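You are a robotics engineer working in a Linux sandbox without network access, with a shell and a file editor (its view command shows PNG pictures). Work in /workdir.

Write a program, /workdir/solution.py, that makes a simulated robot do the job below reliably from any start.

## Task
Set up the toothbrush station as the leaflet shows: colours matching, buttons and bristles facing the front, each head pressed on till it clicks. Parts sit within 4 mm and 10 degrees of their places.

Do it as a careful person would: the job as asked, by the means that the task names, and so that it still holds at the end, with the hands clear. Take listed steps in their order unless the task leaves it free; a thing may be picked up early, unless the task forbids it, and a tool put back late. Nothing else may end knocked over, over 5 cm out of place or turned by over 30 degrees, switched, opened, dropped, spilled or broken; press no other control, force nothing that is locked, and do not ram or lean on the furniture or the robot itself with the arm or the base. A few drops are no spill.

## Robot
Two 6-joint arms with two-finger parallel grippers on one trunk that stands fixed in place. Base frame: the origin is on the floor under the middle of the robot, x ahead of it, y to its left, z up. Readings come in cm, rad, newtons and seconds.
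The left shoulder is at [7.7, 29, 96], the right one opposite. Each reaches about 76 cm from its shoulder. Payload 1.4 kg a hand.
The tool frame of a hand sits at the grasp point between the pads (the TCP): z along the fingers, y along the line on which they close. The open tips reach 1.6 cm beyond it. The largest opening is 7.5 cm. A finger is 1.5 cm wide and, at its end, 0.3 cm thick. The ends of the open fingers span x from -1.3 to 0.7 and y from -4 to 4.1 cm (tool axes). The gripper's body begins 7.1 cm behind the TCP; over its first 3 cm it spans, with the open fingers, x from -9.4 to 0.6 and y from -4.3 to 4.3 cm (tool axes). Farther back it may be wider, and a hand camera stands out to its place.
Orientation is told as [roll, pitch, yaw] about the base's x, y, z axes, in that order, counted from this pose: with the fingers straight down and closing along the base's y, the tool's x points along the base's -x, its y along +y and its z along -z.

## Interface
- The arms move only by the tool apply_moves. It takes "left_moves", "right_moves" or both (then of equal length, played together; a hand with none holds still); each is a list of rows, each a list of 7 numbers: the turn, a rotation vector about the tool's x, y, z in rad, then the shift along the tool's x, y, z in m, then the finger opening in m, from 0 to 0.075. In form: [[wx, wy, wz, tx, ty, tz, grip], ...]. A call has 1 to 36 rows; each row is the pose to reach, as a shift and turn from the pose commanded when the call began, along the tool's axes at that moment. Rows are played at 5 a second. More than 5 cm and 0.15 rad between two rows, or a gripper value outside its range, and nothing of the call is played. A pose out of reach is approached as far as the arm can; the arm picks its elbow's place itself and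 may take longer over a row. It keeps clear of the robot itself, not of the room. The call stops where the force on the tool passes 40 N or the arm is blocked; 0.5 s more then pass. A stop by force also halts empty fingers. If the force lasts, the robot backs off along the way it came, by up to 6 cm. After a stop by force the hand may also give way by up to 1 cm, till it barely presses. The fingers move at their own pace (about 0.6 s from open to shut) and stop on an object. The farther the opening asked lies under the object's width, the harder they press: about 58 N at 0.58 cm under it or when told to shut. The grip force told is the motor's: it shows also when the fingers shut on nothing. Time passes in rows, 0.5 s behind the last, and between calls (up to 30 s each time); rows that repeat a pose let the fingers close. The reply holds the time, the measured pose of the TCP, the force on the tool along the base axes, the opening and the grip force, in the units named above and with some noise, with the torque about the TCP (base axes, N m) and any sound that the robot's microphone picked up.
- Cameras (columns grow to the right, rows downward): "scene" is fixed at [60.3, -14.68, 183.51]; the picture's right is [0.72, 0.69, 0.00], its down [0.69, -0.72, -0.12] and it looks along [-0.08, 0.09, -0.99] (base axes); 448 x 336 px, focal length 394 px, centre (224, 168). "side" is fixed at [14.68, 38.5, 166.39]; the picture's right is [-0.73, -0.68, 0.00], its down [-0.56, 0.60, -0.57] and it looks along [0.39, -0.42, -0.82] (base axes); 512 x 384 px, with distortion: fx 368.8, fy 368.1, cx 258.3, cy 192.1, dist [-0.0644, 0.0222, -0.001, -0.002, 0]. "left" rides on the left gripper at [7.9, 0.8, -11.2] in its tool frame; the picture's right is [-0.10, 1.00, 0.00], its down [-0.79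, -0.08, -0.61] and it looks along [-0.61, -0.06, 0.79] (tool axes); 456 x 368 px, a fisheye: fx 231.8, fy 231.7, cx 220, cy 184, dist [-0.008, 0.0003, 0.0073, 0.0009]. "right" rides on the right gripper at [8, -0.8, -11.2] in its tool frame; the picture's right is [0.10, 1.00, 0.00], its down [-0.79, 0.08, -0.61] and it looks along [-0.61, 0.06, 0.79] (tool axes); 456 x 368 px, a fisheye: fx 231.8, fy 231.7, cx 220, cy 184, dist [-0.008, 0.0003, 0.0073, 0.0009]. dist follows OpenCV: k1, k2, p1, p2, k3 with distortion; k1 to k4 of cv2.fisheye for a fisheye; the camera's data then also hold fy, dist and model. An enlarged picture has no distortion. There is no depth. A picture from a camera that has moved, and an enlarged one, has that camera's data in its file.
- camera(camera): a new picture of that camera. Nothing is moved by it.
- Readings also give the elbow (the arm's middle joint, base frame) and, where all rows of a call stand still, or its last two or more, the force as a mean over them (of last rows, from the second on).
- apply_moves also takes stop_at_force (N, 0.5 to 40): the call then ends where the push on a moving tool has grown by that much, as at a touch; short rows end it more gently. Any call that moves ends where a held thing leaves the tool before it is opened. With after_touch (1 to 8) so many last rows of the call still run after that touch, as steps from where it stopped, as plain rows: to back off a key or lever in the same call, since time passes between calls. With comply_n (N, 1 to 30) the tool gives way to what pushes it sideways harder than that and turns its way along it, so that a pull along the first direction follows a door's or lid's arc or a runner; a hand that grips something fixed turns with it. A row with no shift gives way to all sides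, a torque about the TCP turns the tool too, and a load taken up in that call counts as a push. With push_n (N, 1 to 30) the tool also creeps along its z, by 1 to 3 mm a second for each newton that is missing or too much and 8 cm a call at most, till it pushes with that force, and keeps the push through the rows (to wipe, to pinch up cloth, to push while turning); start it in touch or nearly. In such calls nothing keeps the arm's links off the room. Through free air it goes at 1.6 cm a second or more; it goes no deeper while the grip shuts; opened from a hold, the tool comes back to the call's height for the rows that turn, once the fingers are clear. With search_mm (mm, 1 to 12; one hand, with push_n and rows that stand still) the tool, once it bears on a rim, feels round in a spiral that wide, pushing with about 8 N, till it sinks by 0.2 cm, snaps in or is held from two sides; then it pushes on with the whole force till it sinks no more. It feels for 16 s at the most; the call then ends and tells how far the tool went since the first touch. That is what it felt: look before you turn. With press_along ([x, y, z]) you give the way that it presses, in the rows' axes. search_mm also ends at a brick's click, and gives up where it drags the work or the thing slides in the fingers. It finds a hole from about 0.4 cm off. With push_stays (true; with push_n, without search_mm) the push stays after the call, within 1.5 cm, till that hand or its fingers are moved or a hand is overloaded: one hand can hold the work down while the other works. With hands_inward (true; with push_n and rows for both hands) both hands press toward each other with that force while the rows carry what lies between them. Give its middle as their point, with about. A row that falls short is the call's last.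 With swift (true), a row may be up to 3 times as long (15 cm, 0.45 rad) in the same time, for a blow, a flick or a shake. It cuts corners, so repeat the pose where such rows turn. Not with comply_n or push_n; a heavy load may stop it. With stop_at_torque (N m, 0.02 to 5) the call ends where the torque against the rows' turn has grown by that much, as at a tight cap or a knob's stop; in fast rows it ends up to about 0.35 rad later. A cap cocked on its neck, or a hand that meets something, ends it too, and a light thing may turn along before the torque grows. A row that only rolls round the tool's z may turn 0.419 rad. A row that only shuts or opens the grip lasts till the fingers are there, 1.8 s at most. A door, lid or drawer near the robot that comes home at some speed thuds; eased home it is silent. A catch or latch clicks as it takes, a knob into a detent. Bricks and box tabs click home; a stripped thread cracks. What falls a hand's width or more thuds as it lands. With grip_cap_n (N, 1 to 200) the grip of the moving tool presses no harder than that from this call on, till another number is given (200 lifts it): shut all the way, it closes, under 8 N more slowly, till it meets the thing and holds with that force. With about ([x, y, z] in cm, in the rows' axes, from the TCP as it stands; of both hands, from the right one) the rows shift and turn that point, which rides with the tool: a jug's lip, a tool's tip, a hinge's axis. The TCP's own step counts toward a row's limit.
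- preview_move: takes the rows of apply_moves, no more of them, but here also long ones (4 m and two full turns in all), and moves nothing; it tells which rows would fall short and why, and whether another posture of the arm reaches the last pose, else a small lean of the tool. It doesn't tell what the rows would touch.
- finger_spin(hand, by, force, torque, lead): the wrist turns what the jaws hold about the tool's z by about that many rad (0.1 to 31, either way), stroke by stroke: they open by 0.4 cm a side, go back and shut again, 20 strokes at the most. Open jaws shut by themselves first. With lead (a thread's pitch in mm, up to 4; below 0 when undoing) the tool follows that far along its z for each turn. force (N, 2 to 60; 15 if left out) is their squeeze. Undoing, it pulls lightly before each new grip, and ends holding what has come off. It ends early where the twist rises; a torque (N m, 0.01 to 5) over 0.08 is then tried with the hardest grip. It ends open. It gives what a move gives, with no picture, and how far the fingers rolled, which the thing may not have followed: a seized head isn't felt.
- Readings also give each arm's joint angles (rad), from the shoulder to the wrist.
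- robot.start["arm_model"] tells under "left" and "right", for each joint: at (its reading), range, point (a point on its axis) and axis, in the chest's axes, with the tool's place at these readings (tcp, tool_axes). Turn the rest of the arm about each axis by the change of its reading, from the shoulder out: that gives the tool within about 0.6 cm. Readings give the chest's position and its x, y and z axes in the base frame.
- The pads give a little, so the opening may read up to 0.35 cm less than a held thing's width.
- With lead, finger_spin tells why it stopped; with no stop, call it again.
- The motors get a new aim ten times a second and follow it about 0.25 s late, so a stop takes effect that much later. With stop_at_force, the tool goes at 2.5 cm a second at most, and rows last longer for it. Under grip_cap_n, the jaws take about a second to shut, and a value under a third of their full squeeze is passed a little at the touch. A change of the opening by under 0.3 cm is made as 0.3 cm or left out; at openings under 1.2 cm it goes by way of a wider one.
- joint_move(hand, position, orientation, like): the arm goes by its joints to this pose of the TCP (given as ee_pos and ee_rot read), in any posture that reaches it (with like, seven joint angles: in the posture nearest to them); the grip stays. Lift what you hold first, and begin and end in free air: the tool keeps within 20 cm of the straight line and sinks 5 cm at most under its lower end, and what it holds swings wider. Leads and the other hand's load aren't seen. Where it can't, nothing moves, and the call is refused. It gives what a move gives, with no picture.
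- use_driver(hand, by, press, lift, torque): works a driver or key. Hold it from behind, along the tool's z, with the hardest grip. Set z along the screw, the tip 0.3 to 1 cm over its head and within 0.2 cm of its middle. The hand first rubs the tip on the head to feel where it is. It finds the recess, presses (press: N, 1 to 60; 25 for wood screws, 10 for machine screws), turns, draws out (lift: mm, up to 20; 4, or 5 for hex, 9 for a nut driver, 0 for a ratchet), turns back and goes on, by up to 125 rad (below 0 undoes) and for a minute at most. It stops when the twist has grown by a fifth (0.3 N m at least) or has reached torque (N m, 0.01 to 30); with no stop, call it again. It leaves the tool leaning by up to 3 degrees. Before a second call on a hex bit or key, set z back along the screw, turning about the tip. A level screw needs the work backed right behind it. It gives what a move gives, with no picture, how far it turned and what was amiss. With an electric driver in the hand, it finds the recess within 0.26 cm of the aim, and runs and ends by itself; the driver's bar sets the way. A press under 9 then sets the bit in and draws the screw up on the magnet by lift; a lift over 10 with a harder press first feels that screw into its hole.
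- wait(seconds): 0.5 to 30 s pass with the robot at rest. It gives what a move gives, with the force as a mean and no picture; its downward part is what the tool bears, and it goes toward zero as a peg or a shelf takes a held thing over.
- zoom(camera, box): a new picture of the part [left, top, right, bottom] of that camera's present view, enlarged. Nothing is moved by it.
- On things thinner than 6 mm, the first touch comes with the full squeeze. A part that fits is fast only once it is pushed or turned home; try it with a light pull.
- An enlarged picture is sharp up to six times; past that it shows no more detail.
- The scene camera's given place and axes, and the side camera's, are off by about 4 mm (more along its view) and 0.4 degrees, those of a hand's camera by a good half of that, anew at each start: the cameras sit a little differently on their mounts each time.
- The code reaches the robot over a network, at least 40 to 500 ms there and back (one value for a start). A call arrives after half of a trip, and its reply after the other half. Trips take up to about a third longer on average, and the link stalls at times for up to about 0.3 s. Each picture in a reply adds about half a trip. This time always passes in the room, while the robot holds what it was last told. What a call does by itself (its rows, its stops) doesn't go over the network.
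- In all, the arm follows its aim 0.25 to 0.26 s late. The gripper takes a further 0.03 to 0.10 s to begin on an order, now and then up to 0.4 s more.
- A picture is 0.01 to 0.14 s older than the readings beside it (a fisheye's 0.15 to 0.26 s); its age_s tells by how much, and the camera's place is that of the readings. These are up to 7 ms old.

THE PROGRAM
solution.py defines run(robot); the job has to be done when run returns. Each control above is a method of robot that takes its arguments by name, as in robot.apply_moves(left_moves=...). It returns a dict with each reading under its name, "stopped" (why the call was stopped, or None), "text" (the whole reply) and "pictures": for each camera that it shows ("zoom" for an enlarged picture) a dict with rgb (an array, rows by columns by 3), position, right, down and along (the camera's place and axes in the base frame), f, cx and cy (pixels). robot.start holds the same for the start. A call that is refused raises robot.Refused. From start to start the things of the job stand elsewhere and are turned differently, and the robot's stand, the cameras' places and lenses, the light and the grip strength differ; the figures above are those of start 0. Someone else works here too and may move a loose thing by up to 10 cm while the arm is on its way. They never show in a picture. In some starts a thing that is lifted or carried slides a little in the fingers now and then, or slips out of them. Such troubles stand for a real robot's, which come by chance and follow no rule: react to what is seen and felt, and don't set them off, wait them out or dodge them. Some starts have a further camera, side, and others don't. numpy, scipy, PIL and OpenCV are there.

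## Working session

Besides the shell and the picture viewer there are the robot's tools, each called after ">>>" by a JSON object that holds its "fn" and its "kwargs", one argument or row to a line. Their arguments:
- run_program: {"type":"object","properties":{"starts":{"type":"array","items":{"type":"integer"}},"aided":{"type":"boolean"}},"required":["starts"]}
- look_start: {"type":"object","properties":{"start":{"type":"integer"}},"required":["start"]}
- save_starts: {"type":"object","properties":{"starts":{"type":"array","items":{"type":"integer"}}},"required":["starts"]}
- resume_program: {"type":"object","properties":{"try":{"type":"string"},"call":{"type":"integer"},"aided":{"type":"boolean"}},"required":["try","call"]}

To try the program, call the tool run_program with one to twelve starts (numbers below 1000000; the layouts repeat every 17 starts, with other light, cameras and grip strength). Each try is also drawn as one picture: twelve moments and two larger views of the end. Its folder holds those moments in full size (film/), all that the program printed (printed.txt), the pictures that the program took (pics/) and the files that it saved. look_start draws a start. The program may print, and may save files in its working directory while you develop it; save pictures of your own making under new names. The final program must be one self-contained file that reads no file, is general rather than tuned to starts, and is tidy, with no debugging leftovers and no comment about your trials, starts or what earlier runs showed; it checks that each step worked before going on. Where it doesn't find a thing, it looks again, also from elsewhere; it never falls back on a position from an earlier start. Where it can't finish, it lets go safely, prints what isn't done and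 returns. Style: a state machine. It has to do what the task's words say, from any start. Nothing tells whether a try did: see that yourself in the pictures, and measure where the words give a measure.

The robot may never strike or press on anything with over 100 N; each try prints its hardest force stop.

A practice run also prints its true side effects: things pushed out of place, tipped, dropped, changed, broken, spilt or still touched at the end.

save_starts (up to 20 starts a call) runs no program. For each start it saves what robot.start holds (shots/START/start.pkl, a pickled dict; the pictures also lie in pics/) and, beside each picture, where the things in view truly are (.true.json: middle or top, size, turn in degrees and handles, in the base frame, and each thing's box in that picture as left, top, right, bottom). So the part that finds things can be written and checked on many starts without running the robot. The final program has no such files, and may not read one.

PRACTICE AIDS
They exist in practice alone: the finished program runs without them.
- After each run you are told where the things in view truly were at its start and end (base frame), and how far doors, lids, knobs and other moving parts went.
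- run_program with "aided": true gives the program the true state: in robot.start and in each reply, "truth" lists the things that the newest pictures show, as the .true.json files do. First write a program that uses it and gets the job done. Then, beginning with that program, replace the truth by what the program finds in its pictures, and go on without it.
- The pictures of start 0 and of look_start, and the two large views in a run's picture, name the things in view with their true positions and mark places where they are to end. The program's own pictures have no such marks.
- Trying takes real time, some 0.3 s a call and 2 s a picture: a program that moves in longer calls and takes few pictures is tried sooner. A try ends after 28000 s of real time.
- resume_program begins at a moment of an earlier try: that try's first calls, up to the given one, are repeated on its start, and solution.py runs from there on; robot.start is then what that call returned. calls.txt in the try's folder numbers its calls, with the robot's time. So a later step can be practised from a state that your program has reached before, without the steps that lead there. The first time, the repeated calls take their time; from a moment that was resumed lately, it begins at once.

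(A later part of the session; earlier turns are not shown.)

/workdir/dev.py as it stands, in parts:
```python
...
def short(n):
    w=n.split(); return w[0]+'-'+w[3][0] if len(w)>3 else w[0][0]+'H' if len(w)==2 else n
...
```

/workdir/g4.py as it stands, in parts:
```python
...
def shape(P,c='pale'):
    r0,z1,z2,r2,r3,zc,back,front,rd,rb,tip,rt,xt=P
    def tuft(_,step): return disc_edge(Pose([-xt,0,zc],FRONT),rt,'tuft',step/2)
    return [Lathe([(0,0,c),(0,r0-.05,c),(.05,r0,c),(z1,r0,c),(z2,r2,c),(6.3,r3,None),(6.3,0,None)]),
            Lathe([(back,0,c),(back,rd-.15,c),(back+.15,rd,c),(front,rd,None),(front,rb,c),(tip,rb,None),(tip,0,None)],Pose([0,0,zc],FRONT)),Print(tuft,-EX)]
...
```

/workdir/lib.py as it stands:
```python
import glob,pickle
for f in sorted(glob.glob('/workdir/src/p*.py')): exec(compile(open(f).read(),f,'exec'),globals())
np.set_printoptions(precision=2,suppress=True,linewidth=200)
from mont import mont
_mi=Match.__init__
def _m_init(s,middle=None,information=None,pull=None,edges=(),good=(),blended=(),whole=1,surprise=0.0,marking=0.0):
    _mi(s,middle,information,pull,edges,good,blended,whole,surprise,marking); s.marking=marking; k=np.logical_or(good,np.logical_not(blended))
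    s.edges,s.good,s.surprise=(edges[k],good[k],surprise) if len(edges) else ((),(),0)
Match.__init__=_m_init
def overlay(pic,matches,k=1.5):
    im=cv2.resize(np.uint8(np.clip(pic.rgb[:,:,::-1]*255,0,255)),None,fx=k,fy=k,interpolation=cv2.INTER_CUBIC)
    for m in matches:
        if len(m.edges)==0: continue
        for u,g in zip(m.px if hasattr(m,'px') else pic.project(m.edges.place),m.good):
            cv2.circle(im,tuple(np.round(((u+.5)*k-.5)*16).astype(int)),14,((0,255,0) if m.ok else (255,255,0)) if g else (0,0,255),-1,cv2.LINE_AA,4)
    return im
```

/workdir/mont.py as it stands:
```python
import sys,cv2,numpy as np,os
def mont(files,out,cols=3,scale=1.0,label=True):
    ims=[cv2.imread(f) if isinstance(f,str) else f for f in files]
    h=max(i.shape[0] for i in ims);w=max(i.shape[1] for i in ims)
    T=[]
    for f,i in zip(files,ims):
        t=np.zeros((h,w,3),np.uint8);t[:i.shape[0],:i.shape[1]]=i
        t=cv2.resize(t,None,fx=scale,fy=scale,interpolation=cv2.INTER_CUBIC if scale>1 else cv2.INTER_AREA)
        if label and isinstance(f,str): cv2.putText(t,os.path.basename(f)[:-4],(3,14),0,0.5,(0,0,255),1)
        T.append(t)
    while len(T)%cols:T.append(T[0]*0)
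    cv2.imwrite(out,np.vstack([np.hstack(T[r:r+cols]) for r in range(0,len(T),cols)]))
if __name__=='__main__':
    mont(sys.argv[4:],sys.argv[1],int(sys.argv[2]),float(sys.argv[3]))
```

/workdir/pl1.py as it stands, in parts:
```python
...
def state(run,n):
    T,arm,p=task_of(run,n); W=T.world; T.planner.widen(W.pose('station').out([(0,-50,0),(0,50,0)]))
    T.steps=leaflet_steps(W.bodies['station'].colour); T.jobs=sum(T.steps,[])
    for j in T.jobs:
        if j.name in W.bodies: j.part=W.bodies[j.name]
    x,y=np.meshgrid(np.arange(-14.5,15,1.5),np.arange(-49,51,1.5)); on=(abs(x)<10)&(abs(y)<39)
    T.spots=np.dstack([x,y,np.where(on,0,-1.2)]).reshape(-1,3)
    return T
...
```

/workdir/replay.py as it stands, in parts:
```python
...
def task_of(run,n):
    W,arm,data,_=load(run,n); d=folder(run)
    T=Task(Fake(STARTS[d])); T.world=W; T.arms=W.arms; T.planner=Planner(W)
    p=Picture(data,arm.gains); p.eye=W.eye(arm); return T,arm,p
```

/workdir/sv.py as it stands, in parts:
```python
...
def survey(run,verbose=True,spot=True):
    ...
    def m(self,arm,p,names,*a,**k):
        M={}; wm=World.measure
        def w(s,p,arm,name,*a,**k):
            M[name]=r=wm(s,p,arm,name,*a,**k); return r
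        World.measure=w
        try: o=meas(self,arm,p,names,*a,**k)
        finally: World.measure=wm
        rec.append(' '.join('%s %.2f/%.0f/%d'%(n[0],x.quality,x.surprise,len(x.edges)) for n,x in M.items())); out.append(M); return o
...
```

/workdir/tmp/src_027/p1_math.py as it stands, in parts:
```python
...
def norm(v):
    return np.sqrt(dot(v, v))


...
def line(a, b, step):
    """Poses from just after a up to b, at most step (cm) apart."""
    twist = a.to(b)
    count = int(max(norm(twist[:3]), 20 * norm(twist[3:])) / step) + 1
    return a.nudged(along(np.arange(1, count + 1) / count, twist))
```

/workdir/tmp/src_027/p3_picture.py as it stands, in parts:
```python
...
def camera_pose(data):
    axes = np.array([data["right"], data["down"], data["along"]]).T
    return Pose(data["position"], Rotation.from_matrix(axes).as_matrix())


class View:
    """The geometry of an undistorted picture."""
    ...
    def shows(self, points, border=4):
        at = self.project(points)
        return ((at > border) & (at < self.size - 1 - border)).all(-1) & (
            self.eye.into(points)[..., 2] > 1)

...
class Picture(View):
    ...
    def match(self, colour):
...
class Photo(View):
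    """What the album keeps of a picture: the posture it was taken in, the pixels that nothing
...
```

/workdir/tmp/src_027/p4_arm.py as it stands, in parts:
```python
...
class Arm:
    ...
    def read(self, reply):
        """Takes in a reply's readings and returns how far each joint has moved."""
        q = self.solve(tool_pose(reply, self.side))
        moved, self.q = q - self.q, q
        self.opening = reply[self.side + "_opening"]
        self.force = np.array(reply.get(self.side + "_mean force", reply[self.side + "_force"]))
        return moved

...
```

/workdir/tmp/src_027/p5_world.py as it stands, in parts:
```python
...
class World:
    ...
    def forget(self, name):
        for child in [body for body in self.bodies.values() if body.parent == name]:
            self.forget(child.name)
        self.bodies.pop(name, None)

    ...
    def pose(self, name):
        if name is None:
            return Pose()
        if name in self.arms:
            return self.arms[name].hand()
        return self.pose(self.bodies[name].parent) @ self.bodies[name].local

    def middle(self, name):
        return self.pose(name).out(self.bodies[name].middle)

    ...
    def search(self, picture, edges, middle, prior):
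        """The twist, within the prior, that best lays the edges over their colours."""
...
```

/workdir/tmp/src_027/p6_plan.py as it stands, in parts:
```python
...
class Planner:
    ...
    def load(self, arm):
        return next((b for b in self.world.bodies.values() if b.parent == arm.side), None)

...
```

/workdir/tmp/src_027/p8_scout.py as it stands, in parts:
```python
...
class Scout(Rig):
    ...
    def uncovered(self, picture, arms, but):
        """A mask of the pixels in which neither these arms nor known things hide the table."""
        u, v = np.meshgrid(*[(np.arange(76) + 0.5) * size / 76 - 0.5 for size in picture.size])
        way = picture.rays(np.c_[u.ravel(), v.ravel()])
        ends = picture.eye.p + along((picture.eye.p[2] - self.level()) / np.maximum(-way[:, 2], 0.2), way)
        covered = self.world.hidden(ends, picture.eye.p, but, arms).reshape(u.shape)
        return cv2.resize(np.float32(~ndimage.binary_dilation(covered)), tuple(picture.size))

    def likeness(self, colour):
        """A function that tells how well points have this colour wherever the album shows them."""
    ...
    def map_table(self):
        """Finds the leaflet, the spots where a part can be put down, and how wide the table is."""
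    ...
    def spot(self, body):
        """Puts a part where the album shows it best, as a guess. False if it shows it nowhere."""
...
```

```bash
cd /workdir && cat dstat2.py; python3 dstat2.py 20 2>&1 | cut -c1-200 | tail -50
```

```text
import glob,re,sys,numpy as np
for d in sorted(glob.glob('/workdir/runs/0[0-9][0-9]_*')):
    if int(d.split('/')[-1][:3])<int(sys.argv[1]): continue
    try: L=open(d+'/log.txt').read().split('\n')
    except: continue
    st='';job='';prev=''
    for i,l in enumerate(L):
        if l.startswith('== '): st=l.split()[1]
        if l.startswith('   plan'): job=' '.join(l.split()[1:6])+('' if l.endswith('None') else '*')
        if l.startswith('  #') and 'STOP' in l and 'left the tool' in l+L[i+1] and 'INJ' not in L[i+1]:
            pos=re.search(r'\[([^\]]*)\] F',l).group(1); row=re.search(r'in row (\d+)',l).group(1); n=re.search(r' n(\d+) d([\d.]+)',l).groups()
            nxt=next((m.strip()[:75] for m in L[i:] if m.startswith('    '+job.split()[0]+' True')),'NOT FOUND')
            print(d.split('/')[-1],st,job,'row',row,'of',n,'at',pos,'->',nxt)
020_start1 CARRY yH left h5.7 p75 y10 row 7 of ('29', '35.02') at 52.89 31.45 87.24 -> yH True [51.79 36.46 76.64] [ 1.   -0.02 -0.08] [-0.03  0.78 -0.62]
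020_start1 STAGE yH left h6.3 p100 y-50* row 19 of ('19', '4.47') at 54.55 33.96 80.61 -> yH True [52.59 35.92 76.46] [0.01 1.   0.  ] [ 0.09 -0.   -1.  ]
020_start1 CARRY yH left h5.9 p65 y0 row 9 of ('20', '22.99') at 42.71 33.47 97.34 -> NOT FOUND
021_start11 RECOVER head-t left h2.5 p30 y-20 row 1 of ('4', '0.00') at  45.89 -12.49  82.24 -> head-t True [ 50.16 -12.19  76.02] [ 0.96 -0.26 -0.06] [-0.05  0.04 -1.  ]
021_start11 CARRY head-t left h2.2 p65 y0 row 11 of ('24', '23.19') at 43.84 24.4  84.09 -> head-t True [42.76 24.06 75.76] [ 0.8   0.6  -0.03] [-0.02 -0.03 -1.  ]
021_start12 CARRY yH left h5.7 p75 y10 row 24 of ('29', '34.71') at 51.06  3.25 93.32 -> yH True [54.57 12.49 78.13] [-0.94  0.08  0.34] [-0.32 -0.57 -0.76]
021_start4 CARRY tH left h8.1 p60 y-10 row 9 of ('27', '22.11') at 38.45 21.87 83.42 -> tH True [40.07 28.18 75.24] [ 0.24 -0.97 -0.01] [-0.36 -0.09  0.93]
021_start4 CARRY tH left h5.9 p65 y-200 row 11 of ('23', '24.85') at 42.46 20.27 81.82 -> NOT FOUND
021_start7 CARRY head-t right h2.0 p40 y20 row 6 of ('21', '38.98') at  46.59 -20.83  87.2  -> head-t True [ 41.12 -23.14  76.06] [-0.82 -0.57 -0.05] [ 0.06  0.01 -1.  ]
023_start21 STAGE yH left h5.2 p100 y0* row 6 of ('15', '13.73') at 45.3  29.03 81.88 -> yH True [50.88 32.77 76.83] [ 1.  0. -0.] [-0.   -0.56 -0.83]
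023_start21 FETCH tH left h5.2 p105 y0* row 7 of ('7', '3.43') at 50.01 26.44 80.55 -> tH True [51.97 26.72 77.06] [ 1. -0.  0.] [ 0.   -0.05 -1.  ]
023_start22 CARRY tH left h5.8 p70 y20 row 5 of ('24', '19.33') at 38.49 34.44 85.08 -> tH True [38.2  35.19 77.51] [ 0.9  -0.43 -0.03] [-0.38 -0.78 -0.5 ]
023_start28 FETCH yH left h5.3 p95 y0* row 7 of ('7', '3.57') at 50.67 48.31 81.43 -> yH True [50.67 47.79 76.83] [1.   0.01 0.  ] [-0.    0.29 -0.96]
023_start28 FETCH yH left h5.2 p100 y30* row 6 of ('7', '3.84') at 59.17 38.51 81.25 -> yH True [58.24 41.48 76.46] [ 0.07  1.   -0.  ] [-0.24  0.01 -0.97]
023_start28 CARRY yH left h6.9 p70 y10 row 15 of ('31', '15.90') at 43.11  8.78 85.34 -> NOT FOUND
023_start30 CARRY head-t left h3.2 p50 y-50 row 6 of ('21', '38.81') at 42.92 -5.69 86.76 -> head-t True [ 45.93 -12.14  75.82] [ 0.94 -0.34  0.02] [-0.34 -0.94 -0.04]
024_start1 FETCH yH left h10.1 p80 y-200* row 6 of ('7', '3.56') at 52.25 33.07 80.46 -> yH True [49.84 31.65 76.8 ] [ 0.36  0.93 -0.01] [-0.71  0.28  0.65]
025_start42 FETCH yH right h7.3 p45 y10 row 7 of ('7', '3.23') at 42.33  0.44 79.53 -> yH True [41.29 -0.68 75.54] [ 0.38 -0.92 -0.01] [0.11 0.04 0.99]
025_start42 CARRY head-t right h2.5 p55 y70 row 9 of ('21', '39.26') at  51.74 -13.29  90.31 -> head-t True [ 49.96 -12.06  76.27] [ 0.08  1.   -0.01] [ 1.   -0.08 -0.03]
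026_start1 STAGE head-p right h1.1 p125 y0* row 10 of ('11', '17.15') at  41.13 -11.4   80.96 -> head-p True [45.79 -6.98 76.14] [ 0.99  0.16 -0.01] [ 0.16 -0.99  0.02]
026_start11 FETCH pH left h4.4 p65 y90 row 7 of ('7', '3.50') at 40.89 34.06 79.36 -> pH True [43.11 34.66 76.87] [0.95 0.24 0.19] [-0.19 -0.01  0.98]
026_start7 STAGE timer right h6.1 p50 y-130 row 7 of ('8', '7.52') at 42.24 -0.29 85.35 -> NOT FOUND
027_start55 STAGE tH left h5.4 p90 y0* row 8 of ('9', '14.57') at 40.03 16.44 79.47 -> tH True [46.15 20.29 76.94] [0.98 0.1  0.15] [ 0.16 -0.82 -0.55]
027_start55 CARRY tH left h10.0 p80 y20 row 8 of ('22', '14.93') at 47.68 16.61 86.21 -> tH True [42.55 16.16 76.42] [0.95 0.27 0.14] [ 0.3  -0.8  -0.52]
027_start55 CARRY head-t right h3.4 p55 y70 row 15 of ('21', '39.88') at 48.83  0.34 96.44 -> NOT FOUND
027_start58 FETCH ring-t left h1.6 p35 y10 row 2 of ('2', '0.00') at  41.49 -20.75  79.92 -> ring-t True [ 41.86 -19.22  76.61] [ 0.25 -0.05  0.97] [ 0.65 -0.73 -0.21]
027_start59 FETCH ring-y right h1.5 p45 y40 row 7 of ('7', '3.57') at  57.48 -19.49  80.53 -> ring-y True [ 54.53 -19.16  75.94] [-0.01  0.    1.  ] [-0.14 -0.99  0.  ]
027_start66 FETCH pH left h6.6 p75 y-10 row 7 of ('7', '3.31') at 40.36 16.12 79.76 -> pH True [42.05 16.6  76.37] [0.99 0.01 0.14] [ 0.14 -0.19 -0.97]
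027_start66 CARRY ring-p right h1.6 p40 y-20 row 9 of ('16', '28.29') at 56.45 -3.7  91.72 -> ring-p True [59.32 -8.81 75.85] [0.01 0.   1.  ] [ 0.63 -0.78 -0.01]
```

```bash
cd /workdir && cat > cov.py <<'E'
from lib import *
import json
C={0:(53,-1),4:(53,-1),15:(53,-1),7:(48,-1),9:(48,-1),16:(48,-1),1:(48,9),2:(48,9),3:(43,14),5:(43,9),6:(43,9),13:(43,9),8:(58,-1),10:(48,4),14:(48,4),12:(48,4),11:(53,14)}
for f in sorted(glob.glob('runs/027_start*/start.pkl'))+sorted(glob.glob('shots/*/start.pkl')):
    s=pickle.load(open(f,'rb')); n=int(f.split('/')[1].split('start')[-1]); xc,yc=C[n%17]
    x,y=np.meshgrid(np.arange(-22,18,1.),np.arange(-56,59,1.)); P=np.dstack([x+xc,y+yc,0*x+74]).reshape(-1,3)
    out=[]
    for cam in('scene','side'):
        if cam not in s['pictures']: out.append('-'); continue
        d=s['pictures'][cam]; v=View(d['f'],np.array([d['cx'],d['cy']]),np.array(d['rgb'].shape[1::-1]),camera_pose(d))
        sh=v.shows(P); out.append('%s %.2f mid %.2f f%d %s %s %s'%(cam,sh.mean(),sh[abs(P[:,1]-yc)<40].mean(),d['f'],np.round(d['position']),d['rgb'].shape[:2],d.get('model','')))
    print(n,*out)
E
python3 cov.py
```

```text
51 scene 1.00 mid 1.00 f174 [  3.  -1. 149.] (336, 448)  side 0.99 mid 1.00 f428 [ 58.  -5. 184.] (384, 512) radial
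52 scene 0.99 mid 1.00 f461 [  6.   8. 218.] (336, 448)  side 1.00 mid 1.00 f347 [ 61. -13. 184.] (384, 512) radial
53 scene 0.84 mid 0.99 f423 [-32.  37. 124.] (336, 448)  side 0.98 mid 1.00 f439 [ 61.  11. 184.] (384, 512) radial
55 scene 0.89 mid 1.00 f387 [ 37. -33. 181.] (336, 448)  side 0.99 mid 1.00 f482 [ 14.  13. 214.] (384, 512) radial
56 scene 0.88 mid 0.98 f425 [  2.  21. 180.] (336, 448)  side 0.88 mid 0.99 f440 [ 56. -29. 180.] (384, 512) radial
57 scene 0.87 mid 0.97 f412 [ 55. -28. 180.] (336, 448)  side 1.00 mid 1.00 f482 [  8.  30. 213.] (384, 512) radial
58 scene 0.88 mid 1.00 f403 [-27.  52. 112.] (336, 448)  side 0.94 mid 1.00 f439 [ 23.   9. 182.] (384, 512) radial
59 scene 1.00 mid 1.00 f371 [ 29. -13. 188.] (336, 448)  side 0.98 mid 1.00 f467 [ 72.  17. 222.] (384, 512) radial
60 scene 0.87 mid 0.97 f461 [ 18.  12. 177.] (336, 448)  side 1.00 mid 1.00 f443 [ 80.   2. 177.] (384, 512) radial
62 scene 1.00 mid 1.00 f229 [  2.   1. 149.] (336, 448)  side 0.90 mid 0.99 f415 [ 61.   0. 176.] (384, 512) radial
64 scene 1.00 mid 1.00 f461 [ 75.  18. 215.] (336, 448)  side 1.00 mid 1.00 f482 [ -1.  16. 215.] (384, 512) radial
66 scene 0.91 mid 1.00 f401 [ 22.   6. 181.] (336, 448)  side 0.97 mid 1.00 f482 [ 58. -31. 218.] (384, 512) radial
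0 scene 0.96 mid 1.00 f393 [ 60. -15. 184.] (336, 448)  side 0.94 mid 1.00 f368 [ 15.  38. 166.] (384, 512) radial
1 scene 0.97 mid 1.00 f461 [ 12.  35. 215.] (336, 448)  side 1.00 mid 1.00 f385 [ 76.  12. 180.] (384, 512) radial
10 scene 0.90 mid 0.99 f410 [ 21.  10. 181.] (336, 448)  side 0.99 mid 1.00 f482 [ 78.  27. 212.] (384, 512) radial
11 scene 1.00 mid 1.00 f350 [ 29.  26. 176.] (336, 448)  side 0.93 mid 0.99 f482 [ 70.  -2. 210.] (384, 512) radial
12 scene 0.79 mid 0.97 f436 [ 38. -10. 187.] (336, 448)  side 0.80 mid 0.92 f475 [  5.  50. 167.] (384, 512) radial
13 scene 1.00 mid 1.00 f190 [  2.   0. 149.] (336, 448)  side 0.92 mid 0.98 f476 [ 86. -32. 166.] (384, 512) radial
14 scene 0.87 mid 1.00 f374 [-29.  46. 114.] (336, 448)  side 1.00 mid 1.00 f482 [  6.   1. 214.] (384, 512) radial
15 scene 0.89 mid 0.96 f461 [ 94. -42. 166.] (336, 448)  side 1.00 mid 1.00 f482 [ 14.  19. 213.] (384, 512) radial
16 scene 0.84 mid 0.98 f394 [ 48. -33. 180.] (336, 448)  side 1.00 mid 1.00 f482 [ 11.   6. 214.] (384, 512) radial
2 scene 0.98 mid 1.00 f449 [ 53.   1. 191.] (336, 448)  side 1.00 mid 1.00 f387 [ -7.  32. 171.] (384, 512) radial
3 scene 1.00 mid 1.00 f195 [  1.   2. 148.] (336, 448)  side 1.00 mid 1.00 f427 [ 61.  23. 176.] (384, 512) radial
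4 scene 0.84 mid 0.99 f443 [-26.  40. 116.] (336, 448)  side 0.99 mid 1.00 f481 [ 32. -11. 184.] (384, 512) radial
5 scene 0.86 mid 0.98 f437 [-23.  47. 153.] (336, 448)  side 0.97 mid 1.00 f367 [ 18. -17. 185.] (384, 512) radial
6 scene 1.00 mid 1.00 f204 [  2.   1. 149.] (336, 448)  side 0.94 mid 1.00 f477 [ 52. -15. 184.] (384, 512) radial
7 scene 0.95 mid 1.00 f415 [-37.  48. 113.] (336, 448)  side 1.00 mid 1.00 f359 [ 12.   5. 183.] (384, 512) radial
8 scene 0.98 mid 1.00 f341 [ 32. -40. 178.] (336, 448)  side 0.95 mid 1.00 f410 [ 22.  21. 178.] (384, 512) radial
9 scene 0.88 mid 0.97 f461 [ 22.  12. 179.] (336, 448)  side 1.00 mid 1.00 f448 [ 77. -12. 179.] (384, 512) radial
```

```bash
cd /workdir && cat sv.py; grep -n "^v\|^==" runs/027_start55/log.txt | awk '/SEARCH #544/{c=1} c' | cut -c1-60 | awk '{printf "%s | ", $1" "$2" "$3" "$4}' | fold -w 220
```

```text
# replay a survey offline: sv.py run:start ...
from replay import *
import re,sys,time
TN={'handle':'toothbrush handle','ring':'name ring','head':'brush head','timer':'sand timer','beaker':'rinsing beaker'}
def truth_of(d):
    s=int(d.split('start')[-1])%17
    import json
    T={}
    for f in glob.glob('/workdir/shots/%d/pics/*.true.json'%s):
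        j=json.load(open(f)); j=j['things'] if isinstance(j,dict) else j
        for t in j: T[(t['name'],tuple(np.round(t['centre'],0)))]=t
    return list(T.values())
def survey(run,verbose=True,spot=True):
    d=folder(run); start=pickle.load(open(d+'/start.pkl','rb'))
    log=open(d+'/log.txt').read().split('== SEARCH')[0]
    last=max(int(x) for x in re.findall(r'^v(\d+)',log,re.M))
    T=Task(Fake(start)); W=T.world; out=[]
    meas=Rig.measure; rec=[]
    def m(self,arm,p,names,*a,**k):
        M={}; wm=World.measure
        def w(s,p,arm,name,*a,**k):
            M[name]=r=wm(s,p,arm,name,*a,**k); return r
        World.measure=w
        try: o=meas(self,arm,p,names,*a,**k)
        finally: World.measure=wm
        rec.append(' '.join('%s %.2f/%.0f/%d'%(n[0],x.quality,x.surprise,len(x.edges)) for n,x in M.items())); out.append(M); return o
    Rig.measure=m
    nf=len(re.findall(r'^fingers',log,re.M))
    for n in range(1,last+1):
        side,call,data,snap,truth=pickle.load(open(d+'/s%03d.pkl'%n,'rb'))
        data['rgb']=cv2.imread(d+'/s%03d.png'%n)[:,:,::-1].copy()
        for h,(q,e,o) in snap['arms'].items():
            a=T.arms[h]; W.arm_moved(a,q-a.q); a.q,a.opening=q,o
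        arm=T.arms[side]; p=Picture(data,arm.gains); p.eye=W.eye(arm)
        T.look=lambda arm,points: p
        rec.clear()
        if n<=2*nf and n%2: T.sight_fingers(arm); continue
        T.sight_station(arm,p)
        if n>2*nf:
            T.album.append(Photo(p,arm,T.uncovered(p,T.arms.values(),list(W.bodies))))
        if verbose: print(n,side[0],int(p.f),' | '.join(rec),W.pose('station').into(W.pose('board').p))
    Rig.measure=meas
    sur=[M['station'].surprise for M in out if len(M['station'].edges)]; bq=[M['board'].quality for M in out if len(M['board'].edges)]
    print(run,'surprise mean %.1f max %.1f'%(np.mean(sur),max(sur)),'board q %.2f ok %.2f'%(np.mean(bq),np.mean([M['board'].ok for M in out if len(M['board'].edges)])),'board',W.pose('station').into(W.pose('board').p),'%.2f'%heading(W.pose('station').R.T@W.pose('board').R[:,0]))
    if spot:
        T.map_table(); T.steps=leaflet_steps(W.bodies['station'].colour); T.jobs=sum(T.steps,[])
        for job in sorted(T.jobs,key=lambda job:-WIDTH[job.kind]): T.spot(job.part)
        report(T,d)
    return T
def report(T,d):
    W=T.world; tr=truth_of(d); hs=[t for t in tr if t['name']=='name ring']
    st=np.array([np.mean([t['centre'][0] for t in hs])-1,np.mean([t['centre'][1] for t in hs])+18.5,78.2])
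    s=''
    for job in T.jobs:
        if job.name not in W.bodies: s+=' %s:--'%job.kind[:4]; continue
        m=W.pose('station').into(W.middle(job.name))+st; t=min([t for t in tr if t['name']==TN[job.kind]],key=lambda t:norm(np.array(t['centre'])-m))
        s+=' %s:%.1f/%.0f'%(job.kind[:4],norm(m-t['centre']),abs(90-abs(90-angle_between(W.pose(job.name).axis,EZ))-(90-abs(90-t['tilt']))))
    print('   ',s)
if __name__=='__main__':
    for r in sys.argv[1:]: survey(r)
825:== SEARCH #544 head-t | 827:== SEARCH #544 head-t | 831:v131 #548 l f662 | 834:v132 #551 l f515 | 838:v133 #555 r f213 | 839:v134 #556 r f415 | 842:v135 #559 r f214 | 843:v136 #560 r f408 | 847:v137 #564 l f214 | 848
:v138 #565 l f417 | 851:v139 #568 l f214 | 852:v140 #569 l f389 | 854:== SEARCH #569 head-t | 857:v141 #572 l f935 | 860:== SEARCH #573 head-t | 863:v142 #576 l f843 | 866:v143 #579 l f729 | 870:v144 #583 r f212 | 871:v1
45 #584 r f451 | 874:v146 #587 r f214 | 875:v147 #588 r f475 | 878:v148 #591 r f213 | 879:v149 #592 r f375 | 882:v150 #595 r f214 | 883:v151 #596 r f439 | 886:v152 #599 r f213 | 887:v153 #600 r f399 | 891:v154 #604 l f21
2 | 892:v155 #605 l f420 | 895:v156 #608 l f214 | 896:v157 #609 l f433 | 899:v158 #612 l f211 | 900:v159 #613 l f379 | 903:v160 #616 l f213 | 904:v161 #617 l f478 | 907:v162 #620 l f210 | 908:v163 #621 l f373 | 910:== SE
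ARCH #621 head-t | 913:v164 #624 l f766 | 916:v165 #627 l f1215 | 920:v166 #631 r f638 | 922:== SEARCH #631 head-t | 926:v167 #635 l f678 | 929:v168 #638 l f516 | 933:v169 #642 r f213 | 934:v170 #643 r f408 | 937:v171 #6
46 r f212 | 938:v172 #647 r f383 | 942:v173 #651 l f213 | 943:v174 #652 l f422 | 946:v175 #655 l f213 | 947:v176 #656 l f405 | 949:== SEARCH #656 head-t | 952:v177 #659 l f652 | 954:== SEARCH #659 head-t | 957:v178 #662 
l f659 | 961:v179 #666 r f212 | 962:v180 #667 r f404 | 965:v181 #670 r f213 | 966:v182 #671 r f436 | 969:v183 #674 r f213 | 970:v184 #675 r f428 | 973:v185 #678 r f214 | 974:v186 #679 r f477 | 977:v187 #682 r f212 | 978:
v188 #683 r f397 | 982:v189 #687 l f212 | 983:v190 #688 l f449 | 986:v191 #691 l f213 | 987:v192 #692 l f437 | 990:v193 #695 l f212 | 991:v194 #696 l f371 | 994:v195 #699 l f214 | 995:v196 #700 l f439 | 998:v197 #703 l f
212 | 999:v198 #704 l f398 | 1001:== SEARCH #704 head-t | 1004:v199 #707 l f868 | 1007:v200 #710 l f916 | 1009:== SEARCH #710 head-t | 1012:v201 #713 l f654 | 1015:v202 #716 l f670 | 1019:v203 #720 r f212 | 1020:v204 #72
1 r f408 | 1023:v205 #724 r f212 | 1024:v206 #725 r f425 | 1028:v207 #729 l f211 | 1029:v208 #730 l f427 | 1032:v209 #733 l f213 | 1033:v210 #734 l f389 | 1035:== SEARCH #734 head-t | 1038:v211 #737 l f570 | 1041:v212 #7
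40 l f866 | 1045:v213 #744 r f976 | 1046:== FINISH #744 cpu244 | 
```

```bash
cd /workdir && cd runs/027_start55 && python3 ../../mont.py /workdir/tmp/m.png 4 0.7 s154.png s156.png s158.png s160.png s162.png s144.png s146.png s152.png; cd /workdir; cat > sv2.py <<'E'
from sv import *
for r in sys.argv[1:]:
    T=survey(r,False,False); T.map_table(); W=T.world; y=W.pose('station').p[1]
    print('   sides',np.array(T.planner.sides)-y,'spots y',T.spots[:,1].min(),T.spots[:,1].max(),'x',T.spots[:,0].min(),T.spots[:,0].max())
E
python3 sv2.py 27:55 27:51 27:53 27:62
```

```text
27:55 surprise mean 1.4 max 2.5 board q 0.91 ok 0.91 board [ 0.99 -0.06 -3.02] 0.03
   sides [-54.06  53.96] spots y -51.00000000000001 51.0 x -14.500000000000034 9.500000000000025
27:51 surprise mean 1.4 max 2.4 board q 0.92 ok 0.91 board [ 0.99 -0.04 -3.02] 0.01
   sides [-54.04  54.01] spots y -50.99999999999992 50.99999999999993 x -14.500000000000021 9.500000000000016
27:53 surprise mean 1.3 max 2.6 board q 0.94 ok 0.91 board [ 0.99 -0.04 -3.02] 0.02
   sides [-54.1   53.97] spots y -45.00000000000001 51.00000000000001 x -14.50000000000003 9.500000000000021
27:62 surprise mean 1.4 max 2.7 board q 0.92 ok 0.91 board [ 0.99 -0.06 -3.02] 0.00
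   sides [-54.06  53.94] spots y -51.00000000000007 51.00000000000007 x -14.499999999999975 9.499999999999986
```

View /workdir/tmp/m.png

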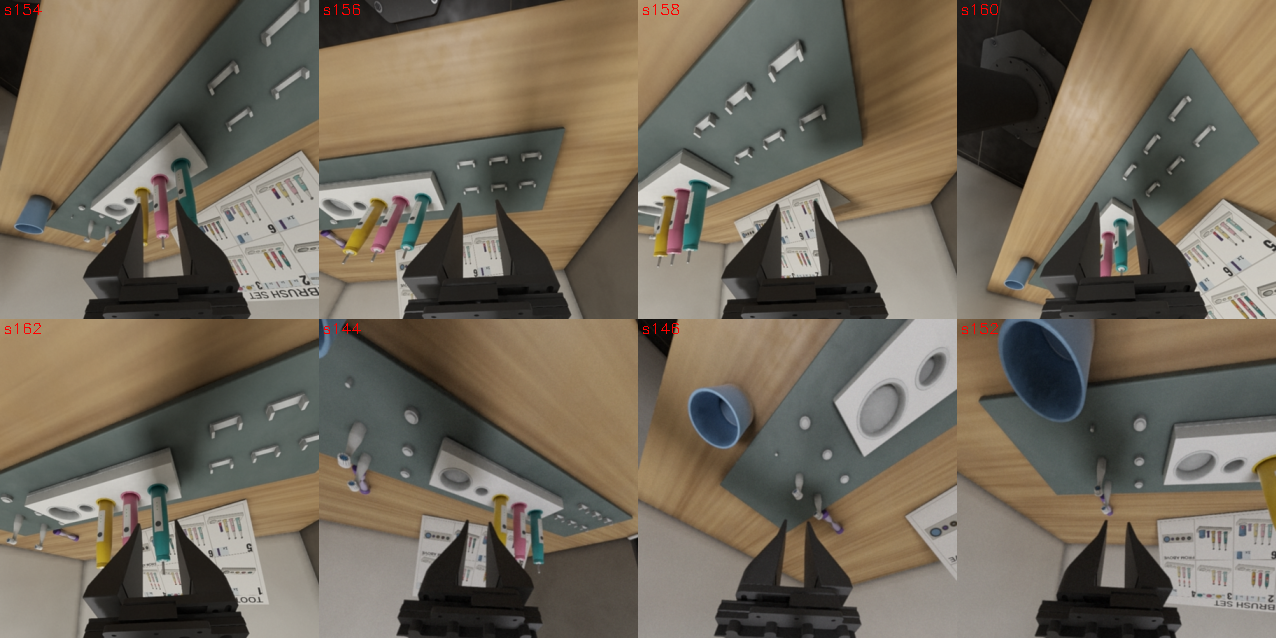

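```bash
cd /workdir && cat > sv3.py <<'E'
from sv import *
ims=[]
for r in sys.argv[1:]:
    T=survey(r,False,False); W=T.world; wood=T.likeness('wood'); b=W.pose('board')
    x,y=np.meshgrid(np.arange(40,-40,-.5),np.arange(80,-80.1,-.5),indexing='ij'); P=b.out(np.dstack([x,y,0*x-1.2]))
    im=cv2.cvtColor(np.uint8(255*wood(P)),cv2.COLOR_GRAY2BGR); im=cv2.resize(im,None,fx=2,fy=2)
    for v in range(-70,71,10): cv2.line(im,(int((80-v)*4),0),(int((80-v)*4),12+10*(v%50==0)),(0,0,255))
    for v in (-60,60): cv2.line(im,(int((80-v)*4),0),(int((80-v)*4),320),(0,255,0))
    ims.append(im)
cv2.imwrite('tmp/m.png',np.vstack([np.hstack(ims[i:i+2]) for i in range(0,len(ims),2)]))
E
python3 sv3.py 27:55 27:51 27:53 27:62 27:56 27:59
```

```text
27:55 surprise mean 1.4 max 2.5 board q 0.91 ok 0.91 board [ 0.99 -0.06 -3.02] 0.03
27:51 surprise mean 1.4 max 2.4 board q 0.92 ok 0.91 board [ 0.99 -0.04 -3.02] 0.01
27:53 surprise mean 1.3 max 2.6 board q 0.94 ok 0.91 board [ 0.99 -0.04 -3.02] 0.02
27:62 surprise mean 1.4 max 2.7 board q 0.92 ok 0.91 board [ 0.99 -0.06 -3.02] 0.00
27:56 surprise mean 1.4 max 2.5 board q 0.95 ok 0.95 board [ 0.99 -0.01 -3.01] -0.02
27:59 surprise mean 1.5 max 2.6 board q 0.94 ok 0.91 board [ 0.99 -0.01 -3.02] 0.01
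```

View /workdir/tmp/m.png

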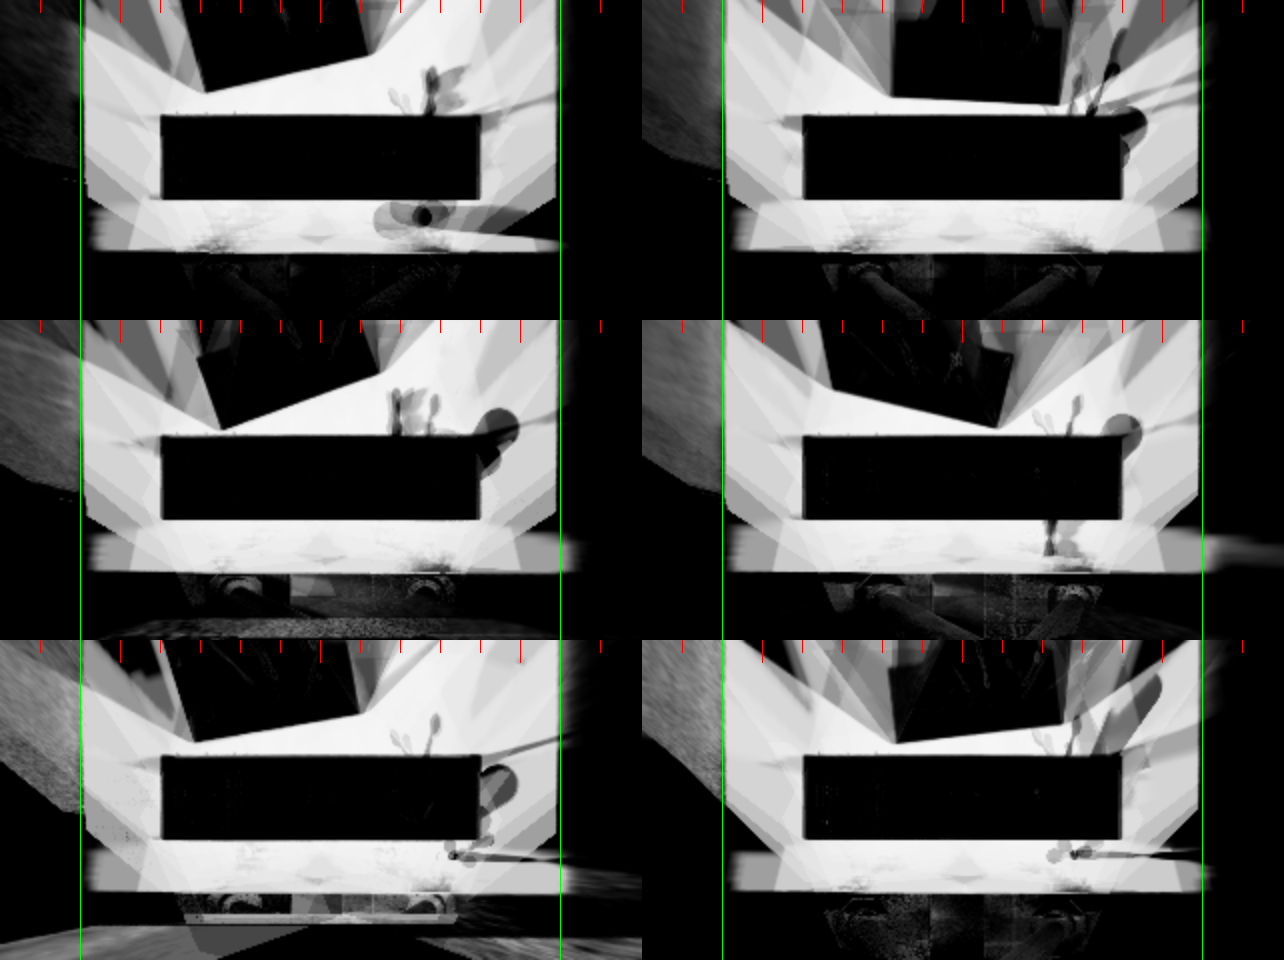

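```bash
cd /workdir && cat > al.py <<'E'
# rebuild the albums of searches after a loss, and spot again
from pl1 import *
import time
def albums(d):
    L=open(d+'/log.txt').read().split('\n'); out=[]; cur=None; seen=False
    for i,l in enumerate(L):
        if l.startswith('== '):
            if cur and cur['v']: out.append(cur)
            cur=dict(name=l.split()[3],v=[],i=i) if l.startswith('== SEARCH') else None
        m=re.match(r'v(\d+) #\d+ \w f(\d+)',l)
        if cur and m and int(m.group(2))<220: cur['v']+=[int(m.group(1)),int(m.group(1))+1]
    for c in out:
        f=next((m for m in L[c['i']:] if m.startswith('    '+c['name']+' True')),None)
        c['true']=f and np.array(re.search(r'\[([^\]]*)\]',f).group(1).split(),float)
    return out
def rebuild(run,vs):
    T=state(run,vs[-1]); y=T.world.pose('station').p[1]; T.planner.sides=[y-57,y+57]
    for n in vs:
        S,a,p=task_of(run,n); ph=Photo(p,a,S.uncovered(p,S.arms.values(),list(S.world.bodies))); ph.arm=T.arms[a.side]; T.album.append(ph)
    return T
def one(a):
    run,c=a; T=rebuild(run,c['v']); job=[j for j in T.jobs if short(j.name)==c['name']][0]; T.world.forget(job.name)
    fl=T.fit_lump; sc=[]
    def f(*a): r=fl(*a); sc.append(r[0]); return r
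    T.fit_lump=f; ok=T.spot(job.part); m=T.world.middle(job.name) if ok else None
    return '%s %s n%d %s at %s err %s'%(run,c['name'],len(c['v']),np.array(sc),m,'%.1f'%norm(m-c['true']) if ok and c['true'] is not None else c['true'])
if __name__=='__main__':
    from multiprocessing import Pool
    todo=[]
    for r in sys.argv[1:]:
        for d in sorted(glob.glob('runs/%03d_start*'%int(r))): todo+=[('%s:%s'%(r,d.split('start')[-1]),c) for c in albums(d)]
    with Pool(4) as p:
        for s in p.imap(one,todo): print(s,flush=True)
E
nproc; time OMP_NUM_THREADS=1 python3 al.py 25 26 27 > tmp/al_old.txt 2>&1; cat tmp/al_old.txt | cut -c1-130
```

```text
2
25:38 pH n8 [0.26 0.69 0.68] at [46.39 41.69 75.31] err 0.4
25:42 yH n8 [0.29 0.63 0.63] at [47.51 40.88 75.81] err 0.5
25:42 yH n8 [0.32 0.65 0.64] at [40.83 -0.41 76.21] err 0.9
25:42 head-t n8 [0.41 0.7  0.57] at [ 49.92 -11.96  76.15] err 0.2
26:0 pH n8 [0.23 0.54 0.51] at [52.02 19.86 76.52] err 0.6
26:0 pH n8 [0.1  0.2  0.25] at [55.83  2.72 74.59] err None
26:0 pH n8 [0.09 0.18 0.24] at None err None
26:0 pH n20 [0.1  0.16 0.23] at None err None
26:0 pH n8 [0.02 0.07 0.06] at None err None
26:0 pH n20 [0.11 0.16 0.26] at None err None
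26:0 pH n8 [0.06 0.16 0.28] at [59.56 -4.53 75.25] err None
26:1 ring-y n8 [0.59 0.67 0.71] at [48.77 -6.7  76.29] err 0.5
26:1 ring-y n8 [0.65 0.73 0.68] at [48.95 -6.79 76.26] err 0.4
26:1 ring-p n8 [0.59 0.6  0.63] at [52.88 -1.87 76.38] err 0.3
26:1 head-t n8 [0.48 0.53 0.55] at [40.39 32.05 76.39] err 28.6
26:1 head-t n20 [0.44 0.54 0.52] at [40.3  40.3  76.24] err 36.4
26:1 head-t n8 [0.49 0.52 0.55] at [54.02 10.96 80.19] err 7.3
26:1 head-t n20 [0.55 0.53 0.52] at [51.07 12.44 81.58] err 7.1
26:1 head-t n8 [0.58 0.5  0.52] at [48.94  5.73 82.67] err 0.9
26:1 head-t n8 [0.45 0.6  0.55] at [54.4  13.71 76.28] err 0.2
26:1 head-t n8 [0.46 0.67 0.61] at [48.79 32.8  76.11] err 0.1
26:1 head-p n8 [0.52 0.56 0.6 ] at [40.4  39.84 77.17] err 43.4
26:1 head-p n8 [0.4  0.63 0.53] at [45.19 -6.95 76.18] err 0.6
26:10 pH n8 [0.25 0.66 0.65] at [46.04 20.64 76.86] err 0.4
26:10 pH n8 [0.25 0.64 0.6 ] at [43.57 20.64 77.01] err 2.5
26:10 pH n8 [0.27 0.65 0.65] at [45.62 20.76 76.65] err 0.3
26:11 pH n8 [0.26 0.61 0.66] at [43.17 34.55 76.74] err 0.5
26:11 pH n8 [0.25 0.59 0.64] at [42.98 34.56 76.55] err 0.4
26:11 tH n8 [0.19 0.52 0.62] at [44.05 49.89 78.89] err 4.5
26:11 tH n8 [0.18 0.52 0.57] at [40.9  52.53 76.13] err 0.5
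26:11 tH n8 [0.16 0.51 0.58] at [39.96 52.81 76.  ] err 0.5
26:11 yH n8 [0.15 0.54 0.51] at [68.98 37.24 75.47] err 0.8
26:3 pH n8 [0.18 0.67 0.66] at [44.11 31.95 76.68] err 0.7
26:3 tH n8 [0.24 0.63 0.62] at [38.71 41.11 77.17] err 2.4
26:3 ring-p n8 [0.75 0.78 0.8 ] at [42.33 16.82 79.32] err 1.0
26:3 ring-p n8 [0.61 0.77 0.74] at [43.22 17.1  78.88] err 0.3
26:3 ring-p n8 [0.62 0.76 0.75] at [43.08 17.11 79.03] err 0.6
26:3 ring-p n20 [0.39 0.65 0.63] at [43.36 16.53 78.29] err 0.7
26:3 ring-p n8 [0.65 0.69 0.74] at [43.49 17.05 78.45] err 0.4
26:5 pH n8 [0.25 0.58 0.56] at [41.25 24.71 76.97] err 0.5
26:5 tH n8 [0.27 0.6  0.62] at [42.01 33.45 77.18] err 3.4
26:5 tH n8 [0.14 0.71 0.69] at [58.99 11.02 75.66] err 1.5
26:5 pH n8 [0.22 0.56 0.57] at [41.05 24.98 76.8 ] err 0.6
26:5 pH n8 [0.22 0.58 0.55] at [41.05 24.73 77.11] err 0.5
26:7 ring-t n8 [0.71 0.79 0.74] at [44.55 -0.63 78.97] err 0.2
26:7 ring-p n8 [0.43 0.48 0.52] at [53.72 -3.38 76.08] err 1.2
26:7 ring-p n8 [0.63 0.7  0.75] at [53.64 -3.46 75.82] err 0.3
26:7 ring-p n8 [0.48 0.61 0.61] at [53.55 -4.23 77.13] err 1.6
26:7 ring-p n20 [0.45 0.49 0.48] at [53.91 -3.83 76.01] err 0.4
26:7 head-p n8 [0.75 0.46 0.58] at [ 49.85 -23.61  79.07] err 0.5
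26:7 timer n8 [0.13 0.25 0.26] at [84.46 -2.78 75.41] err None
26:7 timer n20 [0.05 0.1  0.08] at None err None
26:7 timer n8 [0.1  0.2  0.18] at [72.32 -1.02 79.27] err None
26:7 timer n20 [0.08 0.11 0.11] at None err None
26:7 timer n8 [0.09 0.15 0.14] at None err None
26:8 tH n8 [0.23 0.64 0.63] at [41.71  1.63 75.51] err 0.6
26:8 ring-t n8 [0.72 0.78 0.75] at [ 50.7  -12.68  76.33] err 0.3
26:8 ring-y n8 [0.74 0.7  0.7 ] at [ 72.06 -14.38  74.97] err 0.5
26:8 ring-y n8 [0.73 0.73 0.72] at [ 72.09 -14.58  75.15] err 1.0
26:8 head-p n8 [0.53 0.48 0.52] at [56.38  6.24 82.7 ] err 9.4
26:8 head-p n20 [0.45 0.5  0.57] at [ 62.78 -20.01  76.63] err 25.7
26:8 head-p n8 [0.47 0.52 0.5 ] at [59.21  4.69 80.13] err 5.7
26:8 head-p n20 [0.42 0.5  0.49] at [71.35 12.01 75.19] err 10.6
26:8 head-p n8 [0.44 0.45 0.55] at [62.88  6.22 77.56] err 1.7
26:8 head-y n8 [0.67 0.47 0.52] at [ 63.38 -21.64  79.07] err 0.2
26:8 head-p n8 [0.47 0.45 0.53] at [ 51.29 -22.52  75.42] err None
26:8 head-p n8 [0.6  0.54 0.57] at [57.67  1.11 81.46] err None
26:8 head-p n20 [0.48 0.48 0.52] at [57.76  6.75 81.56] err None
26:8 head-p n8 [0.46 0.52 0.56] at [62.89  6.18 76.61] err None
26:8 head-p n20 [0.49 0.49 0.5 ] at [ 75.1  -25.48  78.92] err None
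26:8 head-p n8 [0.5  0.48 0.6 ] at [51.31 26.75 75.37] err None
27:55 tH n8 [0.24 0.58 0.58] at [44.2  19.71 77.13] err 2.0
27:55 tH n8 [0.3  0.59 0.62] at [42.21 15.68 76.14] err 0.6
27:55 head-t n8 [0.46 0.45 0.58] at [51.52  7.19 80.85] err None
27:55 head-t n20 [0.41 0.5  0.51] at [56.93  4.67 76.72] err None
27:55 head-t n8 [0.5  0.52 0.59] at [55.13 12.13 78.13] err None
27:55 head-t n20 [0.44 0.49 0.62] at [52.    6.73 81.25] err None
27:55 head-t n8 [0.53 0.52 0.62] at [55.15  8.13 78.54] err None
27:59 ring-y n8 [0.72 0.75 0.69] at [ 54.46 -19.24  75.83] err 0.1
27:66 pH n8 [0.33 0.51 0.52] at [41.87 16.41 75.83] err 0.6
27:66 ring-p n8 [0.53 0.52 0.64] at [59.51 -8.77 76.01] err 0.3
real	2m17.118s
user	4m27.334s
sys	0m2.723s
```

```bash
cd /workdir && sed -n 195,307p src/p2_shapes.py
```

```text
    return Edges(radius * e, tangent, -e if inward else e, colour).placed(pose)


# The kit's dimensions. A part's origin is the middle of its foot, its z axis points up when
# it stands in its place, and its button or its bristles face its -x. The station's origin is
# the middle of its top, and its front faces its -x.
COLOURS = ("teal", "pink", "yellow")
SOCKETS = [np.array([0.6, y, 0.0]) for y in (10.4, 5.2, 0.0)]
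WELLS = {"timer": np.array([0.6, -4.6, 0.0]), "beaker": np.array([0.6, -10.05, 0.0])}
WELL_DEPTH = 2.0
STATION_HEIGHT, BOARD_HEIGHT, BOARD_HALF = 3.0, 1.2, (10, 39)
SHOULDER, COLLAR_TOP, SHAFT_TIP = 13.5, 14.3, 16.3
SEAT_HEIGHT = {"ring": SHOULDER, "head": COLLAR_TOP}
LENGTH = {"handle": SHAFT_TIP, "ring": 0.8, "head": 7.34, "timer": 8.6, "beaker": 8.8}
WIDTH = {"handle": 2.6, "ring": 2.09, "head": 1.44, "timer": 2.2, "beaker": 5.6}
FACED = ("handle", "head")
FRONT = swing(EZ, -EX)


def handle_shape(c):
    def panel(eye, step):
        ends = [straight_edge([-1.29, -0.65, z], [-1.29, 0.65, z], inward, c, step)
                for z, inward in ((4.22, EZ), (10.04, -EZ))]
        sides = [straight_edge([x, y, 4.22], [x, y, 10.04], -np.sign(y) * EY, c, step)
                 for y in (-0.65, 0.65) for x in [-1.13 if y * (eye[1] - y) > 0 else -1.32]
                 if np.sign(y) * eye[1] > 0.5 * eye[0]]
        button = disc_edge(Pose([-1.34, 0, 8.82], FRONT), 0.46, "white", step / 2, inward=True)
        return Edges.join(ends + sides + [button])

    def off_panel(points, _):
        return (points[:, 0] > -0.8) | (abs(points[:, 2] - 7.13) > 3.1)
    return [Lathe([(0, 0, c), (0, 1.17, c), (0.13, 1.3, c), (10.6, 1.3, c), (13.4, 1.06, c),
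                   (SHOULDER, 0.96, c), (SHOULDER, 0.6, "pale"), (14.2, 0.6, "pale"),
                   (COLLAR_TOP, 0.5, "pale"), (COLLAR_TOP, 0.195, "any"), (SHAFT_TIP, 0.195, "any"),
                   (SHAFT_TIP, 0, None)], plain=off_panel),
            Print(panel, -EX), Block([-1.45, -0.3, 8.4], [-1.2, 0.3, 9.3])]


def ring_shape(c):
    return [Lathe([(0, 0, c), (0, 0.92, c), (0.12, 1.045, c), (0.68, 1.045, c), (0.8, 0.92, c), (0.8, 0, None)])]


def head_shape(c):
    def tuft(_, step):
        return disc_edge(Pose([-1.1, 0, 6.68], FRONT), 0.4, "tuft", step / 2)
    return [Lathe([(0, 0, c), (0, 0.67, c), (0.05, 0.72, c), (2.2, 0.72, c), (5.0, 0.345, c),
                   (6.3, 0.345, None), (6.3, 0, None)]),
            Lathe([(-0.32, 0, c), (-0.32, 0.51, c), (-0.17, 0.66, c), (0.27, 0.66, None), (0.27, 0.6, c),
                   (1.13, 0.6, None), (1.13, 0, None)], Pose([0, 0, 6.68], FRONT)),
            Print(tuft, -EX)]


def marks_of(kind, colour):
    """Points on a part's surface, with its normals, whose look tells which way the part faces."""
    if kind == "handle":
        angle, z = combinations(np.r_[-15, 0, 15, 45:316:18], np.arange(4.7, 8.2, 0.8))
        outward = -yawed(angle)[..., 0]
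        return Edges(1.31 * outward + along(z, EZ), EZ, outward, np.where(angle < 30, "pale", colour))
    if kind == "head":
        around = round_about(0.6, 0.25)[0]
        sides = [Edges(r * around + z * EZ, EZ, around, look) for z, r, look in (
            (0, 0.67, "smooth"), (0.5, 0.61, "rough"), (0.7, 0.61, "rough"), (0.9, 0.61, "rough"))]
        ends = [Edges(r * around[::k] + z * EZ, EX, np.sign(z) * EZ, look)
                for z, look in ((-0.33, "smooth"), (1.14, "rough")) for r, k in ((0.12, 5), (0.35, 2))]
        return Edges.join(sides + ends).placed(Pose([0, 0, 6.68], FRONT))
    return Edges.join([])


def timer_shape(c):
    return [Lathe([(0, 0, "any"), (0, 0.98, c), (0.12, 1.1, c), (1.08, 1.1, c), (1.2, 1.0, None), (7.4, 1.0, c),
                   (7.52, 1.1, c), (8.48, 1.1, c), (8.6, 0.98, "any"), (8.6, 0, None)])]


def beaker_shape(c):
    def mouth(_, step):
        return disc_edge(Pose([0, 0, 8.76]), 2.56, "any", step, inward=True)
    return [Lathe([(0, 0, c), (0, 2.5, c), (0.1, 2.6, c), (8.72, 2.8, c), (8.8, 2.72, c), (8.8, 0, None)]),
            Print(mouth, EZ)]


def station_shape(colours):
    liners = [Lathe([(0, 0, c), (0, 1.8, c), (0.1, 1.8, c), (0.1, 0, None)], Pose(at), False, from_above)
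              for at, c in zip(SOCKETS, colours)]
    return [Block([-4.4, -14, -STATION_HEIGHT], [4.4, 14, 0], "white")] + liners


def board_shape():
    cradles = [Block([x - 0.42, y - 1.72, 0], [x + 0.42, y + 1.72, 1.6])
               for x in (-6.2, 0.25) for y in (21.2, 27.4, 33.6)]
    pegs = [Lathe([(0, 0, None), (0, r, None), (height, r, None), (height, 0, None)], Pose([x, y, 0]))
            for x in (-6, 0, 6) for y, r, height in ((-18.5, 0.8, 0.9), (-25, 0.22, 1.8))]
    return [Block([-10, -39, -BOARD_HEIGHT], [10, 39, 0], "board", outline=True)] + cradles + pegs


def leaflet_shape():
    """The leaflet leans back. Its origin is the middle of its lower edge, and it faces its z."""
    return [Block([0, -21.5, -8], [29.7, 21.5, 0.3])]


def fingers_shape(opening):
    """The outline of the fingers' ends as the hand's own camera sees them, in the tool's axes."""
    corners = np.array([(0.6, 0.68, -1), (0.52, 0.28, 1.6), (0.52, 0, 1.6), (-0.65, 0, 1.6), (-2.67, 0, -1)])
    corners, outward = corners + opening / 2 * EY, (EY, EZ, -EY, -EY)

    def outline(_, step):
        return Edges.join(straight_edge(a * mirror, b * mirror, out * mirror, "dark", step)
                          for a, b, out in zip(corners, corners[1:], outward) for mirror in ((1, 1, 1), (1, -1, 1)))
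    return [Print(outline, -EZ)]


PART_SHAPES = {"handle": handle_shape, "ring": ring_shape, "head": head_shape,
               "timer": timer_shape, "beaker": beaker_shape}
LEAFLET_LEAN = turn(np.radians(-63) * EY)
```

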